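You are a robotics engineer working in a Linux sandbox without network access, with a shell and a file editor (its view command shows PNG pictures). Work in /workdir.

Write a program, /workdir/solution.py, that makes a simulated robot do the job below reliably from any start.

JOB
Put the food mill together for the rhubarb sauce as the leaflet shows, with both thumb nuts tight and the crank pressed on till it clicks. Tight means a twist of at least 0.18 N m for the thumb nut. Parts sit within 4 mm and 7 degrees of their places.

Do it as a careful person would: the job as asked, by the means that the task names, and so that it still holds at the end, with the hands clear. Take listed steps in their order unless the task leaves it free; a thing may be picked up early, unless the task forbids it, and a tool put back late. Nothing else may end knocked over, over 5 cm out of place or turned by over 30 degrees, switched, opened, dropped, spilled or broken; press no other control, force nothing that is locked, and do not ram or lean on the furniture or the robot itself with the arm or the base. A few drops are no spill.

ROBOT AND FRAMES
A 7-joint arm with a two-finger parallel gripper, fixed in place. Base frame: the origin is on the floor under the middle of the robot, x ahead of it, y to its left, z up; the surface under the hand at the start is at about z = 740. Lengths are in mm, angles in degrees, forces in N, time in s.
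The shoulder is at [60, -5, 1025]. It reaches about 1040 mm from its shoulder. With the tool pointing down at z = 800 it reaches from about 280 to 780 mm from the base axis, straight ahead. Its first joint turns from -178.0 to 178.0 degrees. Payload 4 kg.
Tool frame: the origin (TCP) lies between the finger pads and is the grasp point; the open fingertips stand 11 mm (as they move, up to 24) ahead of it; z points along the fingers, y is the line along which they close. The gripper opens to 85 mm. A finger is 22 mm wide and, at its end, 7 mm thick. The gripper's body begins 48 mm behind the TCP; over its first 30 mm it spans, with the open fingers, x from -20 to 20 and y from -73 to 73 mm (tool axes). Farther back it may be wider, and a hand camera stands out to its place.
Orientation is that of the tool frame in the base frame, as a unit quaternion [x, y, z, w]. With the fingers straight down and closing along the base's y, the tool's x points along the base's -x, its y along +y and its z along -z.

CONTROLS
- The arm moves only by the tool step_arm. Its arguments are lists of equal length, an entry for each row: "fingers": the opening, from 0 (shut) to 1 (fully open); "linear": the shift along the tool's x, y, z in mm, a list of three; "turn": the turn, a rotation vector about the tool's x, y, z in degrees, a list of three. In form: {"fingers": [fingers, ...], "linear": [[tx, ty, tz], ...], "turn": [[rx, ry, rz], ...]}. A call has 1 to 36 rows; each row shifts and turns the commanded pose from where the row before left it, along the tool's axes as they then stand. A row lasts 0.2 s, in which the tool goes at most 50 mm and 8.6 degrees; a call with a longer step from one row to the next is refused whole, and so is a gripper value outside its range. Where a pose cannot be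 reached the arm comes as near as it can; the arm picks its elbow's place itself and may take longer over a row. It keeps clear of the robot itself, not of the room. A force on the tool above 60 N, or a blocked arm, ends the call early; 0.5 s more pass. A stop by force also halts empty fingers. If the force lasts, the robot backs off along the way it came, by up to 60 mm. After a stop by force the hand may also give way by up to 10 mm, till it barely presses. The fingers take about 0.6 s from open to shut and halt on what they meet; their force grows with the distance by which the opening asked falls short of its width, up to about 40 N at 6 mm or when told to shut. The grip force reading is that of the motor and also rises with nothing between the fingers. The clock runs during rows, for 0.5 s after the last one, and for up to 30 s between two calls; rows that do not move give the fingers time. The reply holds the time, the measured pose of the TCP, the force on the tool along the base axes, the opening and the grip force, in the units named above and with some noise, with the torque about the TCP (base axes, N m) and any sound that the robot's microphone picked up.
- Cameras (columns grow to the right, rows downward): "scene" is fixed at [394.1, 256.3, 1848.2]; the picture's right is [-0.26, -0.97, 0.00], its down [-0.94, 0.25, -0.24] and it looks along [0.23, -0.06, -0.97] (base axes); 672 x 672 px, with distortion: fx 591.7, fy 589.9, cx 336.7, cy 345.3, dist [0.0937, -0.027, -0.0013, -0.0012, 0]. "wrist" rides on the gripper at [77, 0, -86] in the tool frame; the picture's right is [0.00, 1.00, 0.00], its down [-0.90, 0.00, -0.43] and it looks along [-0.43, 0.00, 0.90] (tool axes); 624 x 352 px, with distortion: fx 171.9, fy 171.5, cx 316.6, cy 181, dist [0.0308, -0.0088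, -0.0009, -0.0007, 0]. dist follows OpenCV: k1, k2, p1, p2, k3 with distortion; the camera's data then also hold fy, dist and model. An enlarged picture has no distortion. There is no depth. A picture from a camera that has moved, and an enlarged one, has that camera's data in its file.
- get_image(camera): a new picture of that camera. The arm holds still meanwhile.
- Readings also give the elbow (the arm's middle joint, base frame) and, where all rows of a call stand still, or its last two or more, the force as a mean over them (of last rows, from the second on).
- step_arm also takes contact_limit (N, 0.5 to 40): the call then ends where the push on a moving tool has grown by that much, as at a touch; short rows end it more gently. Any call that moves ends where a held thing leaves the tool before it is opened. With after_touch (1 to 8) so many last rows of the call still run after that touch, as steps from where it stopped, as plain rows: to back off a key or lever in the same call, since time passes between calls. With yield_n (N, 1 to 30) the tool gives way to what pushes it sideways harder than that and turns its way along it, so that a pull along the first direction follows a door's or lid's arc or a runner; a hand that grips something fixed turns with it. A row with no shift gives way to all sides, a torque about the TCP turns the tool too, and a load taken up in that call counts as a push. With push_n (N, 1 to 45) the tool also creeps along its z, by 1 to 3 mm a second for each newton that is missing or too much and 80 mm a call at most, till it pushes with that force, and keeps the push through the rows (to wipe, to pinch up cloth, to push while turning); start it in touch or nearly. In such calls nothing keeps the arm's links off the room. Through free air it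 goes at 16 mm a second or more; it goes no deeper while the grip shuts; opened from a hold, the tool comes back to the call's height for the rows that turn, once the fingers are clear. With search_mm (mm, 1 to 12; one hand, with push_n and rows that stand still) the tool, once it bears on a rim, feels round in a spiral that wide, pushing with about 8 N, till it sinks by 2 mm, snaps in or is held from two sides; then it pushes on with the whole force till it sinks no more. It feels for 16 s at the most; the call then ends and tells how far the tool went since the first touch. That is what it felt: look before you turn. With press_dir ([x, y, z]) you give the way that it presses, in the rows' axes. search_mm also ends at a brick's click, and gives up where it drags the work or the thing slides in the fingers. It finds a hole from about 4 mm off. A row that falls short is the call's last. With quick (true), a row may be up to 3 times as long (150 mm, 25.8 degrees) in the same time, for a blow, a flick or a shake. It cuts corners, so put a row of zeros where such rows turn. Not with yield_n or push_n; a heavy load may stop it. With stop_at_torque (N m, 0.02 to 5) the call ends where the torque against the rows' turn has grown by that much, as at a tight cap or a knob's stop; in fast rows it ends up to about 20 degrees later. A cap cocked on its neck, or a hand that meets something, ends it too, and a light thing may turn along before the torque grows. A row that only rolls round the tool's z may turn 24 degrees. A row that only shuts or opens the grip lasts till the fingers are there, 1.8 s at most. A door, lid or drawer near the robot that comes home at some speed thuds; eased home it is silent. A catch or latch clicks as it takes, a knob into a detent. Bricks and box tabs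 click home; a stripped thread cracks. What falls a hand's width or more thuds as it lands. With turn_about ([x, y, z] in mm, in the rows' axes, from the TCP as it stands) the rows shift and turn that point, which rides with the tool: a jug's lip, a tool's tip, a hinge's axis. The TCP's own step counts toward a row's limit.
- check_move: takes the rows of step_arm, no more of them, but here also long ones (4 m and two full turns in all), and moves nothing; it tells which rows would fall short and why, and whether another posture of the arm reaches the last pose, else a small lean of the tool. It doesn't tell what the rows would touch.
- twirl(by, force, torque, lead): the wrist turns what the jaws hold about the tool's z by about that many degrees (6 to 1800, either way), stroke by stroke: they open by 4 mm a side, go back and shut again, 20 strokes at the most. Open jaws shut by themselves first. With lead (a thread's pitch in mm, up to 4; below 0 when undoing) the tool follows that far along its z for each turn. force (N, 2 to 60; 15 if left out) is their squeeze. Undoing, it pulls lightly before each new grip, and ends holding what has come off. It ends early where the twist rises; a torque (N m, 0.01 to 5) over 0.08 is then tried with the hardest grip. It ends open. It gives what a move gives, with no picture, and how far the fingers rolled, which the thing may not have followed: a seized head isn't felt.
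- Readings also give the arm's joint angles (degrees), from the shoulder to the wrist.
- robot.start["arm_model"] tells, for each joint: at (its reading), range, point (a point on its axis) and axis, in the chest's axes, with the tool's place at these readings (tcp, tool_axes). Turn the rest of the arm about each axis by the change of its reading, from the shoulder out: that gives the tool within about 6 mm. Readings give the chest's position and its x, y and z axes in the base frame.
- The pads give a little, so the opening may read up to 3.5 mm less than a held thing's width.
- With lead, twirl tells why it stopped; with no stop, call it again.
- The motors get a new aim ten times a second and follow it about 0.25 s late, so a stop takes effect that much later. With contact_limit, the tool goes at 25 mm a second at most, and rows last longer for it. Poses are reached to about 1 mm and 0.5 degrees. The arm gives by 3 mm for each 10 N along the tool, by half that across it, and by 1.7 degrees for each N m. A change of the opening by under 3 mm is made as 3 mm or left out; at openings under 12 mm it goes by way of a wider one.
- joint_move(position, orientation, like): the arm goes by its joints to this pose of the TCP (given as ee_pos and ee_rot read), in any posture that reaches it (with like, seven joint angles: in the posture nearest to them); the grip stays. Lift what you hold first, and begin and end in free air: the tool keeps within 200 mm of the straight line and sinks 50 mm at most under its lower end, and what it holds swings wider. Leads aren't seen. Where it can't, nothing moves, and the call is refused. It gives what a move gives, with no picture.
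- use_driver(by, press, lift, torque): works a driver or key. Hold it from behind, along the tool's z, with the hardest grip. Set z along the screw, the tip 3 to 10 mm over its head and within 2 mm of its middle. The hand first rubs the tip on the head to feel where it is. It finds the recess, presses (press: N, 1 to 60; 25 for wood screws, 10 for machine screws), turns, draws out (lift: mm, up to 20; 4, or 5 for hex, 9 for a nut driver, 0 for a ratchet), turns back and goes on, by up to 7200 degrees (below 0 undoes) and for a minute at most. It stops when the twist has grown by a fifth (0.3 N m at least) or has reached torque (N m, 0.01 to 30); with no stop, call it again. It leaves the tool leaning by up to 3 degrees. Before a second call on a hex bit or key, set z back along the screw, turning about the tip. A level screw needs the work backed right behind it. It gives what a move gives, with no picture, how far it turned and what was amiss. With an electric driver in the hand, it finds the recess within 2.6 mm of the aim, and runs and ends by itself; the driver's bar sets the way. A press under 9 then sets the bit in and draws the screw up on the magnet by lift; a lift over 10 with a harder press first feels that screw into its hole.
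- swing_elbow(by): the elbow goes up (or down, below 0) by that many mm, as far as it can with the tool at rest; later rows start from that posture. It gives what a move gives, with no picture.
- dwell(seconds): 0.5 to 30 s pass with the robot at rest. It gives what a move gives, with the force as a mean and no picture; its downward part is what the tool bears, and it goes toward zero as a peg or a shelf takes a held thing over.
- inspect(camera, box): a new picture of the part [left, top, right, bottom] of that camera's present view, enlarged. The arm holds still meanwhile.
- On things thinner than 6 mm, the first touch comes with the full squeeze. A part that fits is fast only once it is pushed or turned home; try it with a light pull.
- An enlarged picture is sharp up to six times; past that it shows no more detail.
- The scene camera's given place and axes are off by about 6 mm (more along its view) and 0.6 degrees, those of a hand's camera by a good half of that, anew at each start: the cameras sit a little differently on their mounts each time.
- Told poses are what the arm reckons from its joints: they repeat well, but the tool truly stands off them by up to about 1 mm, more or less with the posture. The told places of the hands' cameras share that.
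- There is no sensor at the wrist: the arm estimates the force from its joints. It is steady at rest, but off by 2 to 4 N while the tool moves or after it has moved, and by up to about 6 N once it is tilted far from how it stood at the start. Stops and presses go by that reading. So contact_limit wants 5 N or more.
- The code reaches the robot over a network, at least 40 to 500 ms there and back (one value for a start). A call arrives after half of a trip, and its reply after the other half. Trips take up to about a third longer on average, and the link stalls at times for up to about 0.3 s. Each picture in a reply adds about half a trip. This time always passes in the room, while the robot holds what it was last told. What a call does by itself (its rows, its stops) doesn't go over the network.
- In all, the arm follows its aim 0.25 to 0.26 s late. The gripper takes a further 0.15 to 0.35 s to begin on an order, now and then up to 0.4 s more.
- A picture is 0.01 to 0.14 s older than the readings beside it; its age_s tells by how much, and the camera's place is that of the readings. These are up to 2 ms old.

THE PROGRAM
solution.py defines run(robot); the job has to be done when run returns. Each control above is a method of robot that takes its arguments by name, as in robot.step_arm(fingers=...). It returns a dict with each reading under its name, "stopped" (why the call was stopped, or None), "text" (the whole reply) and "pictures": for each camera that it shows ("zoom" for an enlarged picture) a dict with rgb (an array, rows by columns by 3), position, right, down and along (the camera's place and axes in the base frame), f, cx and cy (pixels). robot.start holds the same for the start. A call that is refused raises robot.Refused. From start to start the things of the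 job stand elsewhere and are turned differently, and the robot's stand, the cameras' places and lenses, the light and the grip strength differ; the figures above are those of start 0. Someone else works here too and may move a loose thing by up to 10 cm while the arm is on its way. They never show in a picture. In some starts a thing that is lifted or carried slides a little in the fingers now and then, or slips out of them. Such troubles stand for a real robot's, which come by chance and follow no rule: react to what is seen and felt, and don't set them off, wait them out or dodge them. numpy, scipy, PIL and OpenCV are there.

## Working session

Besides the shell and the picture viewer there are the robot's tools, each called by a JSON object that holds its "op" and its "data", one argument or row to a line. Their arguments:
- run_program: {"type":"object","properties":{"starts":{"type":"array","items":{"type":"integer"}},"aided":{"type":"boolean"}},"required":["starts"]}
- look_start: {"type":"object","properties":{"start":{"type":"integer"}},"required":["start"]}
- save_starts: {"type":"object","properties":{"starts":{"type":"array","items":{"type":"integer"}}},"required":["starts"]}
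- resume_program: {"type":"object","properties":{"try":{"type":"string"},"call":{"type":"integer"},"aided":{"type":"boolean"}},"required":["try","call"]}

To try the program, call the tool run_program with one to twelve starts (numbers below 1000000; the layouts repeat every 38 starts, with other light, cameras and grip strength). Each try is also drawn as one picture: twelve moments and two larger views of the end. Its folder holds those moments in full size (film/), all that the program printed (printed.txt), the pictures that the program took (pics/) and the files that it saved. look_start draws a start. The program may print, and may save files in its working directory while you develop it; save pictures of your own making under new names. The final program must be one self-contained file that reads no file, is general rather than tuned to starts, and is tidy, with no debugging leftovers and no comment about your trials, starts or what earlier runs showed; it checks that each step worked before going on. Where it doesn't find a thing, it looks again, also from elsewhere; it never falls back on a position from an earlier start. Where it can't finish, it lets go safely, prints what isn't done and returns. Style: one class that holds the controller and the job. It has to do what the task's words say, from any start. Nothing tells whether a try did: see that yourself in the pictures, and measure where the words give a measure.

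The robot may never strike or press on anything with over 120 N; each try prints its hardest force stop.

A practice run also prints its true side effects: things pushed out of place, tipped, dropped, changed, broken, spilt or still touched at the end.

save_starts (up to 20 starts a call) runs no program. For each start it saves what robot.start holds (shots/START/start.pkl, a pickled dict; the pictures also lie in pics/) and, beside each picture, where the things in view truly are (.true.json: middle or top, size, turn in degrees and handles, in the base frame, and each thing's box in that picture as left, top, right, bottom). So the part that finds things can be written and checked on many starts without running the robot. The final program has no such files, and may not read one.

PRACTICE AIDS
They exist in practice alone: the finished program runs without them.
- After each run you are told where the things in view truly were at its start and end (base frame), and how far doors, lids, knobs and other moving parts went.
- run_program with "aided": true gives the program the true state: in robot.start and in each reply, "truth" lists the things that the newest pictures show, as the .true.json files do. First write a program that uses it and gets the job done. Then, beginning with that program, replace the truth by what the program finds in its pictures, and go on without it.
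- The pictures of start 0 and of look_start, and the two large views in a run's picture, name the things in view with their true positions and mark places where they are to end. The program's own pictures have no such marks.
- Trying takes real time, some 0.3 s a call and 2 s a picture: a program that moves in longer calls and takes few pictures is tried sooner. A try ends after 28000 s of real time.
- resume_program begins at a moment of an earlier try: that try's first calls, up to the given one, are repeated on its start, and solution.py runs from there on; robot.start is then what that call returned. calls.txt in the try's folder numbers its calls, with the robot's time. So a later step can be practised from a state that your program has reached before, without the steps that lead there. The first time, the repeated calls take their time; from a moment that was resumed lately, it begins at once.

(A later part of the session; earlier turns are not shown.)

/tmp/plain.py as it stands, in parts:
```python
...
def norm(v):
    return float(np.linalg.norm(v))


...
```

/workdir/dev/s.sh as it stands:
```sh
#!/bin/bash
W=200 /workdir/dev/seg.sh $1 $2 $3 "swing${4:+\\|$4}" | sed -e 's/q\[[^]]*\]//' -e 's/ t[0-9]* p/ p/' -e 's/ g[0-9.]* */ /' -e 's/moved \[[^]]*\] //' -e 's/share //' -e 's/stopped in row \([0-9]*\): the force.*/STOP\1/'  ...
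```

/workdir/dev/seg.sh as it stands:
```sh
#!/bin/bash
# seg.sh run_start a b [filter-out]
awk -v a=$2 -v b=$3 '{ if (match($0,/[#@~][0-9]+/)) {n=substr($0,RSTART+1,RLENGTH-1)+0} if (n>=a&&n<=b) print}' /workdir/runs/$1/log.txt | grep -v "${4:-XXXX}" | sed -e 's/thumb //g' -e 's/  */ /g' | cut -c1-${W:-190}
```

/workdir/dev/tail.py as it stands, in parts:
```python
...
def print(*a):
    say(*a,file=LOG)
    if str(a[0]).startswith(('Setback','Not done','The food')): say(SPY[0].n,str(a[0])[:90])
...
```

{"op": "run_program", "data": {
  "starts": [201,209,210,211,212,213,214,215,216,217,228,229]
}}

```text
start 201: the program ran to its end; ended at 1677 s after 925 calls; force stops 0; side effects: none; picture: runs/052_start201/film.png
truly, at the start (base frame, mm): mill stand middle [499.0, 194.0, 755.0], turned -89.0 degrees; mill leg middle [406.0, 407.0, 790.0], turned 96.0 degrees; mill leg middle [455.0, 412.0, 790.0], turned 96.0 degrees; mill leg middle [505.0, 417.0, 790.0], turned 96.0 degrees; sauce bowl middle [364.0, 571.0, 771.0], turned -169.0 degrees; mill pan middle [566.0, 545.0, 784.0], turned 4.0 degrees; sieve disc middle [537.0, -186.0, 759.0], turned 29.0 degrees; mill paddle middle [360.0, 0.0, 793.0], turned 18.0 degrees; mill spring middle [455.0, -201.0, 759.0], turned 127.0 degrees; mill bridge middle [620.0, -70.0, 759.0], turned -90.0 degrees; thumb nut middle [516.0, 75.0, 749.0], turned 169.0 degrees; thumb nut middle [481.0, 5.0, 756.0], turned -177.0 degrees; mill crank middle [346.0, -168.0, 755.0], turned -32.0 degrees; mill pan board middle [506.0, 518.0, 751.0], turned -84.0 degrees; food mill leaflet middle [817.0, 228.0, 873.0], turned -83.0 degrees
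truly, at the end (base frame, mm): mill stand middle [499.0, 194.0, 755.0], turned -89.0 degrees; mill leg middle [465.0, 134.0, 795.0], turned -131.0 degrees; mill leg middle [569.0, 196.0, 794.0], turned -154.0 degrees; mill leg middle [463.0, 254.0, 794.0], turned -137.0 degrees; sauce bowl middle [500.0, 194.0, 775.0], turned 32.0 degrees; mill pan middle [495.0, 202.0, 861.0], turned 31.0 degrees; sieve disc middle [498.0, 195.0, 840.0], turned 150.0 degrees; mill paddle middle [498.0, 195.0, 878.0], turned 32.0 degrees; mill spring middle [498.0, 195.0, 871.0], turned -107.0 degrees; mill bridge middle [499.0, 195.0, 886.0], turned -149.0 degrees; thumb nut middle [436.0, 157.0, 897.0], turned 66.0 degrees; thumb nut middle [563.0, 233.0, 897.0], turned -69.0 degrees; mill crank middle [516.0, 208.0, 928.0], turned 34.0 degrees; mill parts board middle [500.0, -70.0, 750.0], turned -90.0 degrees
252 Setback: stopped in row 4: the held thing left the tool; the commanded pose is now the mea
920 The food mill is put together.

start 209: the program ran to its end; ended at 1623 s after 936 calls; force stops 0; side effects: none; picture: runs/052_start209/film.png
truly, at the start (base frame, mm): mill stand middle [575.0, 189.0, 755.0], turned 72.0 degrees; mill leg middle [490.0, 360.0, 790.0], turned 90.0 degrees; mill leg middle [540.0, 360.0, 790.0], turned 90.0 degrees; mill leg middle [590.0, 360.0, 790.0], turned 90.0 degrees; sauce bowl middle [508.0, 509.0, 771.0], turned -109.0 degrees; mill pan middle [730.0, 534.0, 784.0], turned -125.0 degrees; sieve disc middle [630.0, 0.0, 759.0], turned 90.0 degrees; mill paddle middle [515.0, 0.0, 793.0], turned -90.0 degrees; mill spring middle [596.0, -84.0, 759.0], turned -65.0 degrees; mill bridge middle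 [720.0, -70.0, 759.0], turned -90.0 degrees; thumb nut middle [437.0, 43.0, 751.0], turned 150.0 degrees; thumb nut middle [432.0, -113.0, 748.0], turned -172.0 degrees; mill crank middle [680.0, -211.0, 756.0], turned 155.0 degrees; mill parts board middle [600.0, -70.0, 750.0], turned -90.0 degrees
truly, at the end (base frame, mm): mill stand middle [575.0, 189.0, 755.0], turned 72.0 degrees; mill leg middle [509.0, 211.0, 794.0], turned 7.0 degrees; mill leg middle [590.0, 121.0, 794.0], turned -1.0 degrees; mill leg middle [627.0, 236.0, 794.0], turned 26.0 degrees; sauce bowl middle [576.0, 188.0, 775.0], turned -179.0 degrees; mill pan middle [577.0, 181.0, 861.0], turned -168.0 degrees; sieve disc middle [577.0, 189.0, 840.0], turned 12.0 degrees; mill paddle middle [577.0, 189.0, 877.0], turned -168.0 degrees; mill spring middle [577.0, 189.0, 871.0], turned 34.0 degrees; mill bridge middle [576.0, 189.0, 886.0], turned -168.0 degrees; thumb nut middle [648.0, 205.0, 897.0], turned -20.0 degrees; thumb nut middle [503.0, 174.0, 897.0], turned -109.0 degrees; mill crank middle [599.0, 194.0, 928.0], turned 12.0 degrees
515 Setback: the thumb nut is no longer where it was
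936 The food mill is put together.

start 210: the program ran to its end; ended at 1595 s after 915 calls; force stops 0; side effects: none; picture: runs/052_start210/film.png
truly, at the start (base frame, mm): mill stand middle [720.0, 87.0, 755.0], turned -82.0 degrees; mill leg middle [529.0, 247.0, 790.0], turned 91.0 degrees; mill leg middle [579.0, 248.0, 790.0], turned 91.0 degrees; mill leg middle [629.0, 250.0, 790.0], turned 91.0 degrees; sauce bowl middle [522.0, 403.0, 771.0], turned -102.0 degrees; mill pan middle [766.0, 444.0, 784.0], turned -54.0 degrees; sieve disc middle [692.0, -122.0, 759.0], turned -29.0 degrees; mill paddle middle [583.0, -106.0, 793.0], turned -90.0 degrees; mill spring middle [693.0, -230.0, 759.0], turned 160.0 degrees; mill bridge middle [788.0, -176.0, 759.0], turned -90.0 degrees; thumb nut middle [556.0, -32.0, 749.0], turned -157.0 degrees; thumb nut middle [620.0, -225.0, 756.0], turned -149.0 degrees; mill crank middle [679.0, -312.0, 755.0], turned -115.0 degrees; mill parts board middle [668.0, -176.0, 750.0], turned -90.0 degrees
truly, at the end (base frame, mm): mill stand middle [720.0, 87.0, 755.0], turned -82.0 degrees; mill leg middle [676.0, 143.0, 794.0], turned -6.0 degrees; mill leg middle [789.0, 98.0, 794.0], turned -43.0 degrees; mill leg middle [694.0, 22.0, 794.0], turned 1.0 degrees; sauce bowl middle [720.0, 87.0, 775.0], turned 90.0 degrees; mill pan middle [714.0, 94.0, 861.0], turned 38.0 degrees; sieve disc middle [719.0, 88.0, 840.0], turned -129.0 degrees; mill paddle middle [719.0, 87.0, 878.0], turned 34.0 degrees; mill spring middle [719.0, 87.0, 871.0], turned 28.0 degrees; mill bridge middle [719.0, 87.0, 886.0], turned 38.0 degrees; thumb nut middle [661.0, 42.0, 897.0], turned 75.0 degrees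; thumb nut middle [777.0, 133.0, 897.0], turned -21.0 degrees; mill crank middle [736.0, 101.0, 928.0], turned 37.0 degrees
45 Setback: the views of the sieve disc do not agree
915 The food mill is put together.

start 211: the program ran to its end; ended at 1518 s after 831 calls; force stops 0; side effects: none; picture: runs/052_start211/film.png
truly, at the start (base frame, mm): mill stand middle [622.0, 286.0, 755.0], turned 175.0 degrees; mill leg middle [447.0, 476.0, 790.0], turned 94.0 degrees; mill leg middle [497.0, 479.0, 790.0], turned 94.0 degrees; mill leg middle [547.0, 483.0, 790.0], turned 94.0 degrees; sauce bowl middle [442.0, 627.0, 771.0], turned -164.0 degrees; mill pan middle [604.0, 670.0, 784.0], turned -180.0 degrees; sieve disc middle [604.0, 109.0, 759.0], turned 153.0 degrees; mill paddle middle [478.0, 89.0, 793.0], turned -91.0 degrees; mill spring middle [596.0, -106.0, 759.0], turned -70.0 degrees; mill bridge middle [681.0, 14.0, 759.0], turned -91.0 degrees; thumb nut middle [494.0, -28.0, 756.0], turned -89.0 degrees; thumb nut middle [445.0, 20.0, 756.0], turned 34.0 degrees; mill crank middle [612.0, -37.0, 760.0], turned 119.0 degrees
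truly, at the end (base frame, mm): mill stand middle [622.0, 286.0, 755.0], turned 175.0 degrees; mill leg middle [617.0, 216.0, 794.0], turned 13.0 degrees; mill leg middle [565.0, 325.0, 794.0], turned -129.0 degrees; sauce bowl middle [622.0, 286.0, 775.0], turned 100.0 degrees; mill pan middle [622.0, 277.0, 861.0], turned 175.0 degrees; sieve disc middle [622.0, 285.0, 840.0], turned 76.0 degrees; mill paddle middle [623.0, 285.0, 878.0], turned -179.0 degrees; mill spring middle [622.0, 284.0, 871.0], turned 19.0 degrees; mill bridge middle [623.0, 286.0, 886.0], turned 176.0 degrees; thumb nut middle [549.0, 292.0, 897.0], turned -89.0 degrees; thumb nut middle [696.0, 280.0, 897.0], turned -43.0 degrees; mill crank middle [645.0, 285.0, 928.0], turned 0.0 degrees
831 The food mill is put together.

start 212: the program ran to its end; ended at 1602 s after 954 calls; force stops 0; side effects: none; picture: runs/052_start212/film.png
truly, at the start (base frame, mm): mill stand middle [613.0, 250.0, 755.0], turned -165.0 degrees; mill leg middle [490.0, 410.0, 790.0], turned 90.0 degrees; mill leg middle [540.0, 410.0, 790.0], turned 90.0 degrees; mill leg middle [590.0, 410.0, 790.0], turned 90.0 degrees; sauce bowl middle [485.0, 616.0, 771.0], turned -36.0 degrees; mill pan middle [689.0, 631.0, 784.0], turned -41.0 degrees; sieve disc middle [583.0, 43.0, 759.0], turned 22.0 degrees; mill paddle middle [437.0, 49.0, 793.0], turned -9.0 degrees; mill spring middle [584.0, -65.0, 759.0], turned -152.0 degrees; mill bridge middle [710.0, -37.0, 759.0], turned -90.0 degrees; thumb nut middle [561.0, -137.0, 756.0], turned 118.0 degrees; thumb nut middle [501.0, -58.0, 755.0], turned -130.0 degrees; mill crank middle [628.0, -136.0, 760.0], turned 156.0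 degrees; mill parts board middle [590.0, -36.0, 750.0], turned -90.0 degrees; mill pan board middle [600.0, 510.0, 751.0], turned -90.0 degrees; food mill leaflet middle [934.0, 257.0, 873.0], turned -108.0 degrees
truly, at the end (base frame, mm): mill stand middle [613.0, 250.0, 755.0], turned -165.0 degrees; mill leg middle [546.0, 267.0, 794.0], turned 19.0 degrees; mill leg middle [631.0, 182.0, 794.0], turned 7.0 degrees; mill leg middle [662.0, 299.0, 794.0], turned 11.0 degrees; sauce bowl middle [613.0, 250.0, 775.0], turned -136.0 degrees; mill pan middle [616.0, 241.0, 861.0], turned -165.0 degrees; sieve disc middle [615.0, 249.0, 840.0], turned -51.0 degrees; mill paddle middle [614.0, 249.0, 877.0], turned 12.0 degrees; mill spring middle [614.0, 249.0, 871.0], turned 124.0 degrees; mill bridge middle [614.0, 249.0, 886.0], turned -165.0 degrees; thumb nut middle [542.0, 230.0, 897.0], turned 82.0 degrees; thumb nut middle [685.0, 268.0, 897.0], turned -51.0 degrees; mill crank middle [636.0, 254.0, 928.0], turned 13.0 degrees
414 Setback: stopped in row 4: the held thing left the tool; the commanded pose is now the mea
828 Setback: stopped in row 13: the held thing left the tool; the commanded pose is now the me
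954 The food mill is put together.

start 213: the program ran to its end; ended at 1903 s after 989 calls; force stops 0; side effects: none; picture: runs/052_start213/film.png
truly, at the start (base frame, mm): mill stand middle [666.0, 156.0, 755.0], turned -83.0 degrees; mill leg middle [540.0, 310.0, 790.0], turned 90.0 degrees; mill leg middle [590.0, 310.0, 790.0], turned 90.0 degrees; mill leg middle [640.0, 310.0, 790.0], turned 90.0 degrees; sauce bowl middle [561.0, 532.0, 771.0], turned 175.0 degrees; mill pan middle [750.0, 488.0, 784.0], turned -120.0 degrees; sieve disc middle [522.0, -243.0, 759.0], turned 174.0 degrees; mill paddle middle [571.0, -13.0, 793.0], turned -174.0 degrees; mill spring middle [600.0, -144.0, 759.0], turned 112.0 degrees; mill bridge middle [782.0, -133.0, 759.0], turned -89.0 degrees; thumb nut middle [510.0, -108.0, 755.0], turned -74.0 degrees; thumb nut middle [716.0, -264.0, 756.0], turned 75.0 degrees; mill crank middle [728.0, -62.0, 760.0], turned -59.0 degrees; mill pan board middle [650.0, 410.0, 751.0], turned -90.0 degrees
truly, at the end (base frame, mm): mill stand middle [666.0, 156.0, 755.0], turned -83.0 degrees; mill leg middle [624.0, 211.0, 794.0], turned -135.0 degrees; mill leg middle [639.0, 92.0, 794.0], turned -1.0 degrees; sauce bowl middle [667.0, 155.0, 775.0], turned 67.0 degrees; mill pan middle [675.0, 157.0, 861.0], turned -83.0 degrees; sieve disc middle [666.0, 156.0, 840.0], turned -174.0 degrees; mill paddle middle [666.0, 156.0, 877.0], turned 102.0 degrees; mill spring middle [666.0, 156.0, 871.0], turned 128.0 degrees; mill bridge middle [666.0, 157.0, 886.0], turned 98.0 degrees; thumb nut middle [676.0, 83.0, 897.0], turned -85.0 degrees; thumb nut middle [657.0, 230.0, 897.0], turned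 85.0 degrees; mill crank middle [670.0, 134.0, 928.0], turned -78.0 degrees
269 Setback: the pan slid in the fingers as it was lifted
463 Setback: stopped in row 6: the held thing left the tool; the commanded pose is now the mea
720 Setback: the thumb nut slid in the fingers on its way
989 The food mill is put together.

start 214: the program ran to its end; ended at 1332 s after 835 calls; force stops 0; side effects: none; picture: runs/052_start214/film.png
truly, at the start (base frame, mm): mill stand middle [545.0, 200.0, 755.0], turned 112.0 degrees; mill leg middle [509.0, 365.0, 790.0], turned 89.0 degrees; mill leg middle [559.0, 364.0, 790.0], turned 89.0 degrees; mill leg middle [609.0, 363.0, 790.0], turned 89.0 degrees; sauce bowl middle [513.0, 564.0, 771.0], turned 2.0 degrees; mill pan middle [692.0, 604.0, 783.0], turned -77.0 degrees; sieve disc middle [643.0, -60.0, 759.0], turned 15.0 degrees; mill paddle middle [482.0, -16.0, 793.0], turned 179.0 degrees; mill spring middle [567.0, -18.0, 759.0], turned 167.0 degrees; mill bridge middle [728.0, -92.0, 759.0], turned -92.0 degrees; thumb nut middle [629.0, -177.0, 756.0], turned 97.0 degrees; thumb nut middle [560.0, -176.0, 756.0], turned 88.0 degrees; mill crank middle [542.0, -240.0, 756.0], turned 173.0 degrees
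truly, at the end (base frame, mm): mill stand middle [545.0, 200.0, 755.0], turned 112.0 degrees; mill leg middle [480.0, 174.0, 794.0], turned -3.0 degrees; mill leg middle [555.0, 270.0, 794.0], turned 5.0 degrees; sauce bowl middle [546.0, 199.0, 775.0], turned -169.0 degrees; mill pan middle [546.0, 209.0, 861.0], turned -8.0 degrees; sieve disc middle [544.0, 201.0, 840.0], turned 96.0 degrees; mill paddle middle [545.0, 200.0, 878.0], turned 176.0 degrees; mill spring middle [546.0, 200.0, 871.0], turned -109.0 degrees; mill bridge middle [545.0, 200.0, 886.0], turned 172.0 degrees; thumb nut middle [618.0, 190.0, 897.0], turned 163.0 degrees; thumb nut middle [472.0, 211.0, 897.0], turned 169.0 degrees; mill crank middle [567.0, 199.0, 928.0], turned -4.0 degrees
835 The food mill is put together.

start 215: the program ran to its end; ended at 1619 s after 920 calls; force stops 0; side effects: none; picture: runs/052_start215/film.png
truly, at the start (base frame, mm): mill stand middle [481.0, 257.0, 755.0], turned 95.0 degrees; mill leg middle [389.0, 471.0, 790.0], turned 94.0 degrees; mill leg middle [439.0, 475.0, 790.0], turned 94.0 degrees; mill leg middle [489.0, 479.0, 790.0], turned 94.0 degrees; sauce bowl middle [343.0, 640.0, 771.0], turned 147.0 degrees; mill pan middle [556.0, 624.0, 784.0], turned -86.0 degrees; sieve disc middle [495.0, 53.0, 759.0], turned -145.0 degrees; mill paddle middle [369.0, 35.0, 794.0], turned -34.0 degrees; mill spring middle [583.0, -75.0, 759.0], turned -136.0 degrees; mill bridge middle [611.0, 8.0, 759.0], turned -84.0 degrees; thumb nut middle [552.0, -128.0, 756.0], turned -149.0 degrees; thumb nut middle [420.0, -110.0, 755.0], turned 122.0 degrees; mill crank middle [419.0, -56.0, 760.0], turned -3.0 degrees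; mill parts board middle [492.0, -6.0, 750.0], turned -84.0 degrees
truly, at the end (base frame, mm): mill stand middle [481.0, 257.0, 755.0], turned 95.0 degrees; mill leg middle [412.0, 251.0, 794.0], turned 35.0 degrees; mill leg middle [511.0, 320.0, 794.0], turned 23.0 degrees; sauce bowl middle [482.0, 257.0, 775.0], turned 81.0 degrees; mill pan middle [473.0, 256.0, 861.0], turned 95.0 degrees; sieve disc middle [482.0, 257.0, 840.0], turned 147.0 degrees; mill paddle middle [483.0, 257.0, 878.0], turned 94.0 degrees; mill spring middle [483.0, 257.0, 871.0], turned -137.0 degrees; mill bridge middle [482.0, 257.0, 886.0], turned -85.0 degrees; thumb nut middle [475.0, 331.0, 897.0], turned 178.0 degrees; thumb nut middle [487.0, 183.0, 897.0], turned -61.0 degrees; mill crank middle [481.0, 279.0, 928.0], turned 94.0 degrees
829 Setback: stopped in row 4: the held thing left the tool; the commanded pose is now the mea
920 The food mill is put together.

start 216: the program ran to its end; ended at 1585 s after 891 calls; force stops 0; side effects: none; picture: runs/052_start216/film.png
truly, at the start (base frame, mm): mill stand middle [628.0, 203.0, 755.0], turned -77.0 degrees; mill leg middle [421.0, 394.0, 790.0], turned 88.0 degrees; mill leg middle [471.0, 393.0, 790.0], turned 88.0 degrees; mill leg middle [521.0, 391.0, 790.0], turned 88.0 degrees; sauce bowl middle [400.0, 538.0, 771.0], turned -146.0 degrees; mill pan middle [638.0, 606.0, 784.0], turned 23.0 degrees; sieve disc middle [603.0, -12.0, 759.0], turned 2.0 degrees; mill paddle middle [438.0, 34.0, 793.0], turned -174.0 degrees; mill spring middle [618.0, -173.0, 759.0], turned -131.0 degrees; mill bridge middle [682.0, -56.0, 759.0], turned -85.0 degrees; thumb nut middle [691.0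, -170.0, 756.0], turned 118.0 degrees; thumb nut middle [437.0, -182.0, 756.0], turned 140.0 degrees; mill crank middle [518.0, -38.0, 760.0], turned 75.0 degrees; mill parts board middle [562.0, -66.0, 750.0], turned -85.0 degrees
truly, at the end (base frame, mm): mill stand middle [628.0, 203.0, 755.0], turned -77.0 degrees; mill leg middle [608.0, 136.0, 794.0], turned -17.0 degrees; mill leg middle [580.0, 254.0, 794.0], turned -147.0 degrees; sauce bowl middle [629.0, 202.0, 775.0], turned 121.0 degrees; mill pan middle [622.0, 209.0, 861.0], turned 43.0 degrees; sieve disc middle [627.0, 203.0, 840.0], turned 136.0 degrees; mill paddle middle [627.0, 203.0, 877.0], turned -135.0 degrees; mill spring middle [627.0, 204.0, 871.0], turned -2.0 degrees; mill bridge middle [627.0, 203.0, 886.0], turned -136.0 degrees; thumb nut middle [682.0, 253.0, 897.0], turned 77.0 degrees; thumb nut middle [574.0, 152.0, 897.0], turned -19.0 degrees; mill crank middle [643.0, 219.0, 928.0], turned 45.0 degrees
492 Setback: the thumb nut slid in the fingers on its way
891 The food mill is put together.

start 217: the program ran to its end; ended at 1637 s after 897 calls; force stops 0; side effects: none; picture: runs/052_start217/film.png
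truly, at the start (base frame, mm): mill stand middle [724.0, 243.0, 755.0], turned 3.0 degrees; mill leg middle [520.0, 434.0, 790.0], turned 84.0 degrees; mill leg middle [570.0, 429.0, 790.0], turned 84.0 degrees; mill leg middle [619.0, 424.0, 790.0], turned 84.0 degrees; sauce bowl middle [539.0, 587.0, 771.0], turned 4.0 degrees; mill pan middle [743.0, 642.0, 784.0], turned 94.0 degrees; sieve disc middle [680.0, 65.0, 759.0], turned 90.0 degrees; mill paddle middle [490.0, 133.0, 792.0], turned -62.0 degrees; mill spring middle [813.0, -170.0, 751.0], turned 157.0 degrees; mill bridge middle [770.0, -5.0, 759.0], turned -90.0 degrees; thumb nut middle [547.0, -166.0, 748.0], turned -86.0 degrees; thumb nut middle [488.0, -85.0, 751.0], turned 168.0 degrees; mill crank middle [690.0, -35.0, 760.0], turned -157.0 degrees
truly, at the end (base frame, mm): mill stand middle [724.0, 243.0, 755.0], turned 3.0 degrees; mill leg middle [720.0, 314.0, 794.0], turned 72.0 degrees; mill leg middle [666.0, 205.0, 794.0], turned -180.0 degrees; sauce bowl middle [724.0, 244.0, 775.0], turned 8.0 degrees; mill pan middle [723.0, 252.0, 861.0], turned 3.0 degrees; sieve disc middle [724.0, 244.0, 840.0], turned -160.0 degrees; mill paddle middle [724.0, 244.0, 877.0], turned -176.0 degrees; mill spring middle [725.0, 244.0, 871.0], turned 173.0 degrees; mill bridge middle [725.0, 244.0, 886.0], turned 4.0 degrees; thumb nut middle [798.0, 248.0, 897.0], turned 44.0 degrees; thumb nut middle [650.0, 239.0, 897.0], turned -19.0 degrees; mill crank middle [746.0, 246.0, 928.0], turned 4.0 degrees
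897 The food mill is put together.

start 228: the program ran to its end; ended at 975 s after 606 calls; force stops 0; side effects: none; picture: runs/052_start228/film.png
truly, at the start (base frame, mm): mill stand middle [734.0, 162.0, 755.0], turned -92.0 degrees; mill leg middle [526.0, 347.0, 790.0], turned 84.0 degrees; mill leg middle [576.0, 342.0, 790.0], turned 84.0 degrees; mill leg middle [626.0, 337.0, 790.0], turned 84.0 degrees; sauce bowl middle [517.0, 523.0, 771.0], turned 29.0 degrees; mill pan middle [759.0, 547.0, 784.0], turned 53.0 degrees; sieve disc middle [690.0, -50.0, 759.0], turned 91.0 degrees; mill paddle middle [554.0, -12.0, 793.0], turned 118.0 degrees; mill spring middle [608.0, -191.0, 759.0], turned 10.0 degrees; mill bridge middle [780.0, -118.0, 759.0], turned -89.0 degrees; thumb nut middle [604.0, -243.0, 756.0], turned -78.0 degrees; thumb nut middle [744.0, -269.0, 752.0], turned 175.0 degrees; mill crank middle [532.0, -276.0, 757.0], turned -179.0 degrees
truly, at the end (base frame, mm): mill stand middle [734.0, 162.0, 755.0], turned -92.0 degrees; mill leg middle [700.0, 224.0, 794.0], turned -166.0 degrees; mill leg middle [697.0, 102.0, 794.0], turned -157.0 degrees; sauce bowl middle [733.0, 161.0, 775.0], turned 90.0 degrees; mill pan middle [729.0, 169.0, 861.0], turned 28.0 degrees; sieve disc middle [733.0, 161.0, 840.0], turned 62.0 degrees; mill paddle middle [734.0, 161.0, 877.0], turned 29.0 degrees; mill spring middle [848.0, 126.0, 749.0], turned 4.0 degrees; mill bridge middle [780.0, -118.0, 759.0], turned -89.0 degrees; thumb nut middle [604.0, -243.0, 756.0], turned -78.0 degrees; thumb nut middle [744.0, -269.0, 752.0], turned 175.0 degrees; mill crank middle [532.0, -276.0, 757.0], turned -179.0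 degrees
345 Setback: stopped in row 5: the held thing left the tool; the commanded pose is now the mea
436 Setback: stopped in row 6: the held thing left the tool; the commanded pose is now the mea
530 Setback: no way to take hold of the spring
546 Setback: no way to take hold of the spring
556 Setback: no place from which to look at the spring
565 Setback: no place from which to look at the spring
574 Setback: no place from which to look at the spring
583 Setback: no place from which to look at the spring
592 Setback: no place from which to look at the spring
601 Setback: no place from which to look at the spring
606 Not done: spring, bridge, thumb nut, thumb nut, crank

start 229: the program ran to its end; ended at 1690 s after 1037 calls; force stops 0; side effects: none; picture: runs/052_start229/film.png
truly, at the start (base frame, mm): mill stand middle [624.0, 215.0, 755.0], turned 95.0 degrees; mill leg middle [544.0, 389.0, 790.0], turned 95.0 degrees; mill leg middle [594.0, 393.0, 790.0], turned 95.0 degrees; mill leg middle [644.0, 398.0, 790.0], turned 95.0 degrees; sauce bowl middle [524.0, 546.0, 771.0], turned 170.0 degrees; mill pan middle [713.0, 589.0, 784.0], turned 11.0 degrees; sieve disc middle [681.0, -218.0, 758.0], turned -178.0 degrees; mill paddle middle [515.0, 61.0, 793.0], turned 0.0 degrees; mill spring middle [569.0, -201.0, 759.0], turned -95.0 degrees; mill bridge middle [770.0, -70.0, 759.0], turned -90.0 degrees; thumb nut middle [610.0, -193.0, 756.0], turned -108.0 degrees; thumb nut middle [585.0, -141.0, 756.0], turned -119.0 degrees; mill crank middle [484.0, -101.0, 756.0], turned 89.0 degrees; mill parts board middle [650.0, -70.0, 750.0], turned -90.0 degrees
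truly, at the end (base frame, mm): mill stand middle [624.0, 215.0, 755.0], turned 95.0 degrees; mill leg middle [555.0, 208.0, 794.0], turned 10.0 degrees; mill leg middle [653.0, 278.0, 794.0], turned 23.0 degrees; sauce bowl middle [625.0, 215.0, 775.0], turned 76.0 degrees; mill pan middle [616.0, 214.0, 861.0], turned 95.0 degrees; sieve disc middle [624.0, 214.0, 840.0], turned 95.0 degrees; mill paddle middle [625.0, 214.0, 877.0], turned 95.0 degrees; mill spring middle [625.0, 214.0, 871.0], turned 176.0 degrees; mill bridge middle [625.0, 215.0, 886.0], turned -85.0 degrees; thumb nut middle [631.0, 141.0, 897.0], turned -158.0 degrees; thumb nut middle [617.0, 288.0, 897.0], turned -142.0 degrees; mill crank middle [623.0, 236.0, 928.0], turned 94.0 degrees
789 Setback: stopped in row 6: the held thing left the tool; the commanded pose is now the mea
854 Setback: stopped in row 7: the held thing left the tool; the commanded pose is now the mea
936 Setback: the crank is no longer where it was
1037 The food mill is put together.
```

```bash
cd /workdir && W=200 dev/seg.sh 052_start228 334 348 zzz | cut -c1-170;  W=200 dev/seg.sh 052_start228 424 440 zzz | cut -c1-170; dev/s.sh 052_start228 348 560 | grep -v "^ #\|stand\|pan \|paddle" | cut -c1-120
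```

```text
 #334 swing t571 p[497.5,-55.9,929.7] F[0.7,-2.0,-1.1] w23.8 g0.1 q[-9,25,-2,98,1,58,95]
@336 measure paddle share 0.91 at [553.5 -12.6 793.5] tilt 0.1 yaw 118.2 moved [0.7 0.2] 
 #337 set_fingers t574 p[497.6,-56.0,929.6] F[0.5,-1.4,-1.0] w23.8 g0.0 q[-9,25,-2,98,1,58,95]
 #338 swing t576 p[550.4,-21.6,882.1] F[-0.2,-1.9,0.5] w23.8 g0.1 q[-10,33,-2,95,-11,50,84]
 #341 reach_for t580 p[552.9,-14.4,837.4] F[0.5,-0.9,-0.9] w23.8 g0.0 q[-10,37,-3,98,-12,44,84] cont=9
 #342 set_fingers t581 p[552.9,-14.5,837.6] F[0.3,-1.1,-0.8] w11.6 g44.6 q[-10,37,-3,98,-12,44,84]
@342 pre paddle share 0.94 at [553.9 -12.3 793.5] tilt 0.0 yaw 118.2 moved [0.5 0. ] 
 #343 rise t583 p[553.8,-14.6,870.3] F[-0.9,-0.8,-1.2] w11.6 g44.8 q[-10,34,-3,96,-11,48,83]
@344 hold paddle share 0.82 at [554.7 -12.3 825.5] tilt 0.2 yaw 117.7 moved [3.1 0.6] 
 in hand vs plan [ 0.31 -0.02 0.25 0.19 -0.26 0.67] pitch 10 bite 12 lean 10
 #345 swing t586 p[554.1,-14.6,940.3] F[0.3,-1.4,-2.3] w0.0 g35.7 q[-10,29,-2,90,-10,59,80] stopped in row 5: the held thing left the tool; the commanded pose is 
Setback: stopped in row 5: the held thing left the tool; the commanded pose is now the measured one
 #346 rise t588 p[554.7,-14.7,972.7] F[-2.0,-0.8,-1.7] w0.0 g36.2 q[-10,27,-2,86,-10,64,80]
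 #347 swing t589 p[554.7,-14.7,1000.1] F[-1.6,-1.1,-1.8] w0.0 g36.1 q[-10,26,-2,83,-9,69,79]
@425 measure spring share 0.80 at [ 608. -190.7 758.5] tilt 1.2 yaw -6.7 moved [ 1.6 38. ] 
 #426 set_fingers t726 p[586.4,-135.7,854.4] F[0.2,-1.7,-1.2] w31.7 g0.0 q[-15,42,0,82,0,56,-94]
 #427 swing t728 p[614.0,-181.8,819.3] F[-1.4,-1.3,-0.8] w31.7 g0.1 q[-13,52,0,70,10,63,-114]
 #430 reach_for t732 p[610.1,-187.9,775.4] F[0.2,-2.8,0.4] w31.7 g0.1 q[-14,55,1,72,10,57,-114] cont=9
 #431 set_fingers t734 p[610.1,-187.8,775.8] F[0.3,-2.7,1.1] w19.1 g44.5 q[-14,55,1,72,10,57,-114]
@431 pre spring share 0.82 at [ 608.1 -190.7 758.3] tilt 0.0 yaw 147.8 moved [0.3 0. ] 
 #432 rise t735 p[609.5,-188.6,808.4] F[-1.1,-0.9,-3.1] w19.1 g44.9 q[-14,52,1,71,10,61,-113]
@433 hold spring share 0.72 at [ 607.6 -191.6 790.5] tilt 0.1 yaw 147.7 moved [0.8 0. ] 
 in hand vs plan [ 0.78 -0.03 0.17 0.13 0.23 -0.01] pitch 10 bite 8 lean 10
 #434 swing t740 p[710.2,-29.9,893.9] F[0.1,-2.1,0.2] w19.1 g44.7 q[-2,54,-9,51,17,75,-85]
 #435 swing t741 p[710.5,-29.6,894.3] F[-1.1,-1.6,-2.0] w19.1 g44.9 q[2,53,2,51,8,74,-80]
 #436 swing t743 p[728.5,48.0,932.4] F[-0.7,-2.4,-1.4] w0.0 g35.7 q[7,54,-2,43,10,80,-68] heard: thud, thud stopped in row 6: the held thing left the tool; the commanded 
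Setback: stopped in row 6: the held thing left the tool; the commanded pose is now the measured one
 #437 rise t744 p[728.1,48.1,964.7] F[0.8,-2.3,-1.1] w0.0 g35.8 q[7,53,-2,38,10,85,-67]
 #438 swing t746 p[728.6,48.3,1000.0] F[-0.6,-1.5,-0.3] w0.0 g35.8 q[7,53,-2,31,10,92,-66]
 #440 swing t749 p[608.6,259.3,1038.0] F[-0.1,-0.7,-0.3] w0.0 g36.1 q[28,41,-2,48,8,88,-49]
 ih [-0.25 0.04 0.56 -0.21 -0.09 0.1 ] pitch 10 bite 12 lean 10
 ih [-0.25 0.06 0.3 -0.5 -0.01 0.07] pitch 10 bite 12 lean 10
== begin 7 spring call 411 rt 837 cpu 85
@425 measure spring 0.80 at [ 608. -190.7 758.5] tilt 1.2 yaw -6.7 
@431 pre spring 0.82 at [ 608.1 -190.7 758.3] tilt 0.0 yaw 147.8 
@433 hold spring 0.72 at [ 607.6 -191.6 790.5] tilt 0.1 yaw 147.7 
 ih [ 0.78 -0.03 0.17 0.13 0.23 -0.01] pitch 10 bite 8 lean 10
Setback: stopped in row 6: the held thing left the tool; the commanded pose is now the measured one
== begin 7 spring call 460 rt 918 cpu 105
@530 measure spring 0.58 at [846.8 126.2 749.3] tilt 91.3 yaw 5.9 
Setback: no way to take hold of the spring
== begin 7 spring call 531 rt 1035 cpu 125
@546 measure spring 0.71 at [847.9 125.3 747.7] tilt 84.5 yaw 7.8 
Setback: no way to take hold of the spring
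== begin 7 spring call 547 rt 1075 cpu 135
Setback: no place from which to look at the spring
== begin 7 spring call 557 rt 1100 cpu 142
```

View /workdir/runs/052_start228/film.png

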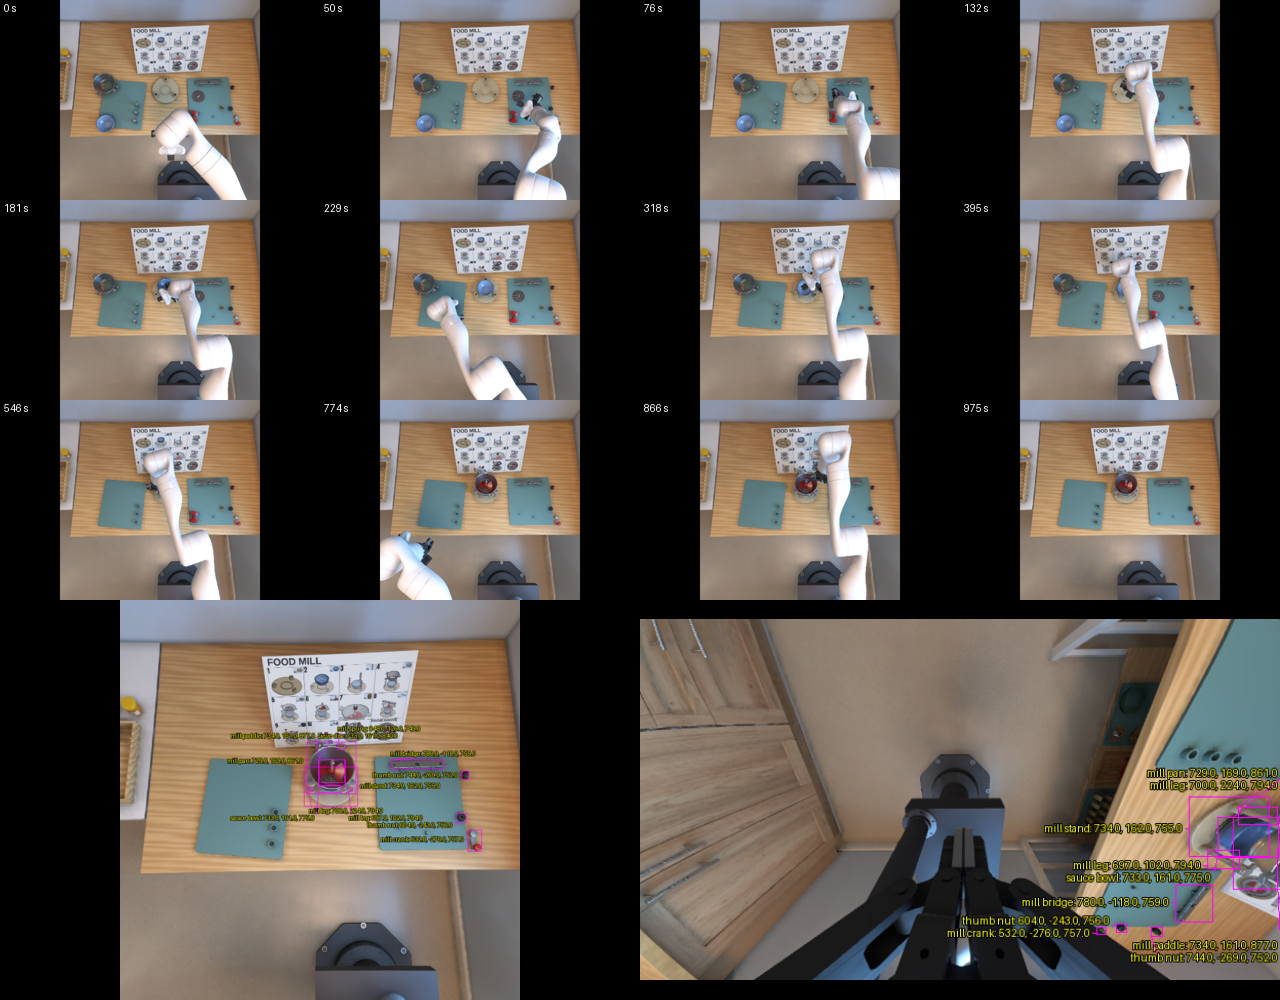

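```bash
cd /workdir && cat > dev/drops.py <<'E'
import re,glob,numpy as np
rows=[];seen=set()
for f in sorted(glob.glob('/workdir/runs/0[345]*/log.txt')):
    L=open(f,errors='ignore').read().split('\n'); kind=None
    for i,l in enumerate(L):
        if m:=re.match(r'@(\d+) pre ([a-z ]+) share [\d.]+ at \[(.*?)\]',l): kind=m[2]; p0=np.array(m[3].split(),float)
        if 'held thing left' in l and l.lstrip().startswith('#') and kind:
            p=np.array(re.search(r' p\[(.*?)\]',l)[1].split(','),float); q=None
            for l2 in L[i+1:]:
                if (m:=re.match(r'@(\d+) pre ([a-z ]+) share [\d.]+ at \[(.*?)\]',l2)):
                    if m[2]==kind: q=np.array(m[3].split(),float)
                    break
            key=(f.split('start')[1],kind)
            if key in seen: continue
            seen.add(key)
            ok=any('put together' in x for x in L[-60:])
            rows.append((kind,int(p[2]),None if q is None else int(np.linalg.norm((q-p)[:2])),f.split('/')[-2],ok))
import itertools
for k,g in itertools.groupby(sorted(rows,key=lambda r:r[:2]),key=lambda r:r[0]):
    print(k,*[f"z{r[1]}:{r[2]}{'' if r[4] else '!'+r[3][:3]+'_'+r[3][9:]}" for r in g])
E
python dev/drops.py; ls -d runs/0[345]*/ | wc -l
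```

```text
bridge z833:23 z846:18!043_135 z880:6
crank z805:12 z807:21 z824:68 z825:67 z827:41 z840:125 z842:80 z842:32 z844:15 z851:19 z859:76 z862:19 z870:63 z871:126 z885:37 z890:132
leg z864:1 z865:35 z877:56 z878:44 z931:58!039_129 z938:21
paddle z925:4 z940:4!052_228
pan z832:74 z833:70 z900:100 z940:68
sieve disc z809:0 z809:0 z890:2!043_140
spring z799:9 z854:28 z912:84 z929:22 z932:None!052_228
thumb nut z808:188 z808:1!039_135 z869:24 z888:611 z890:1 z890:1 z899:14
105
```

```bash
cd /workdir && cat src/*.py > solution.py && cp solution.py bak/v052.py && python -m py_compile solution.py && (python -m pyflakes solution.py 2>/dev/null; grep -n "truth\|open(\|pickle\|imwrite" solution.py; awk 'length>120' solution.py; wc -l solution.py; grep -c "^class " solution.py; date)
```

```text
1931 solution.py
1
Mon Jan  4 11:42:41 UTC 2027
```

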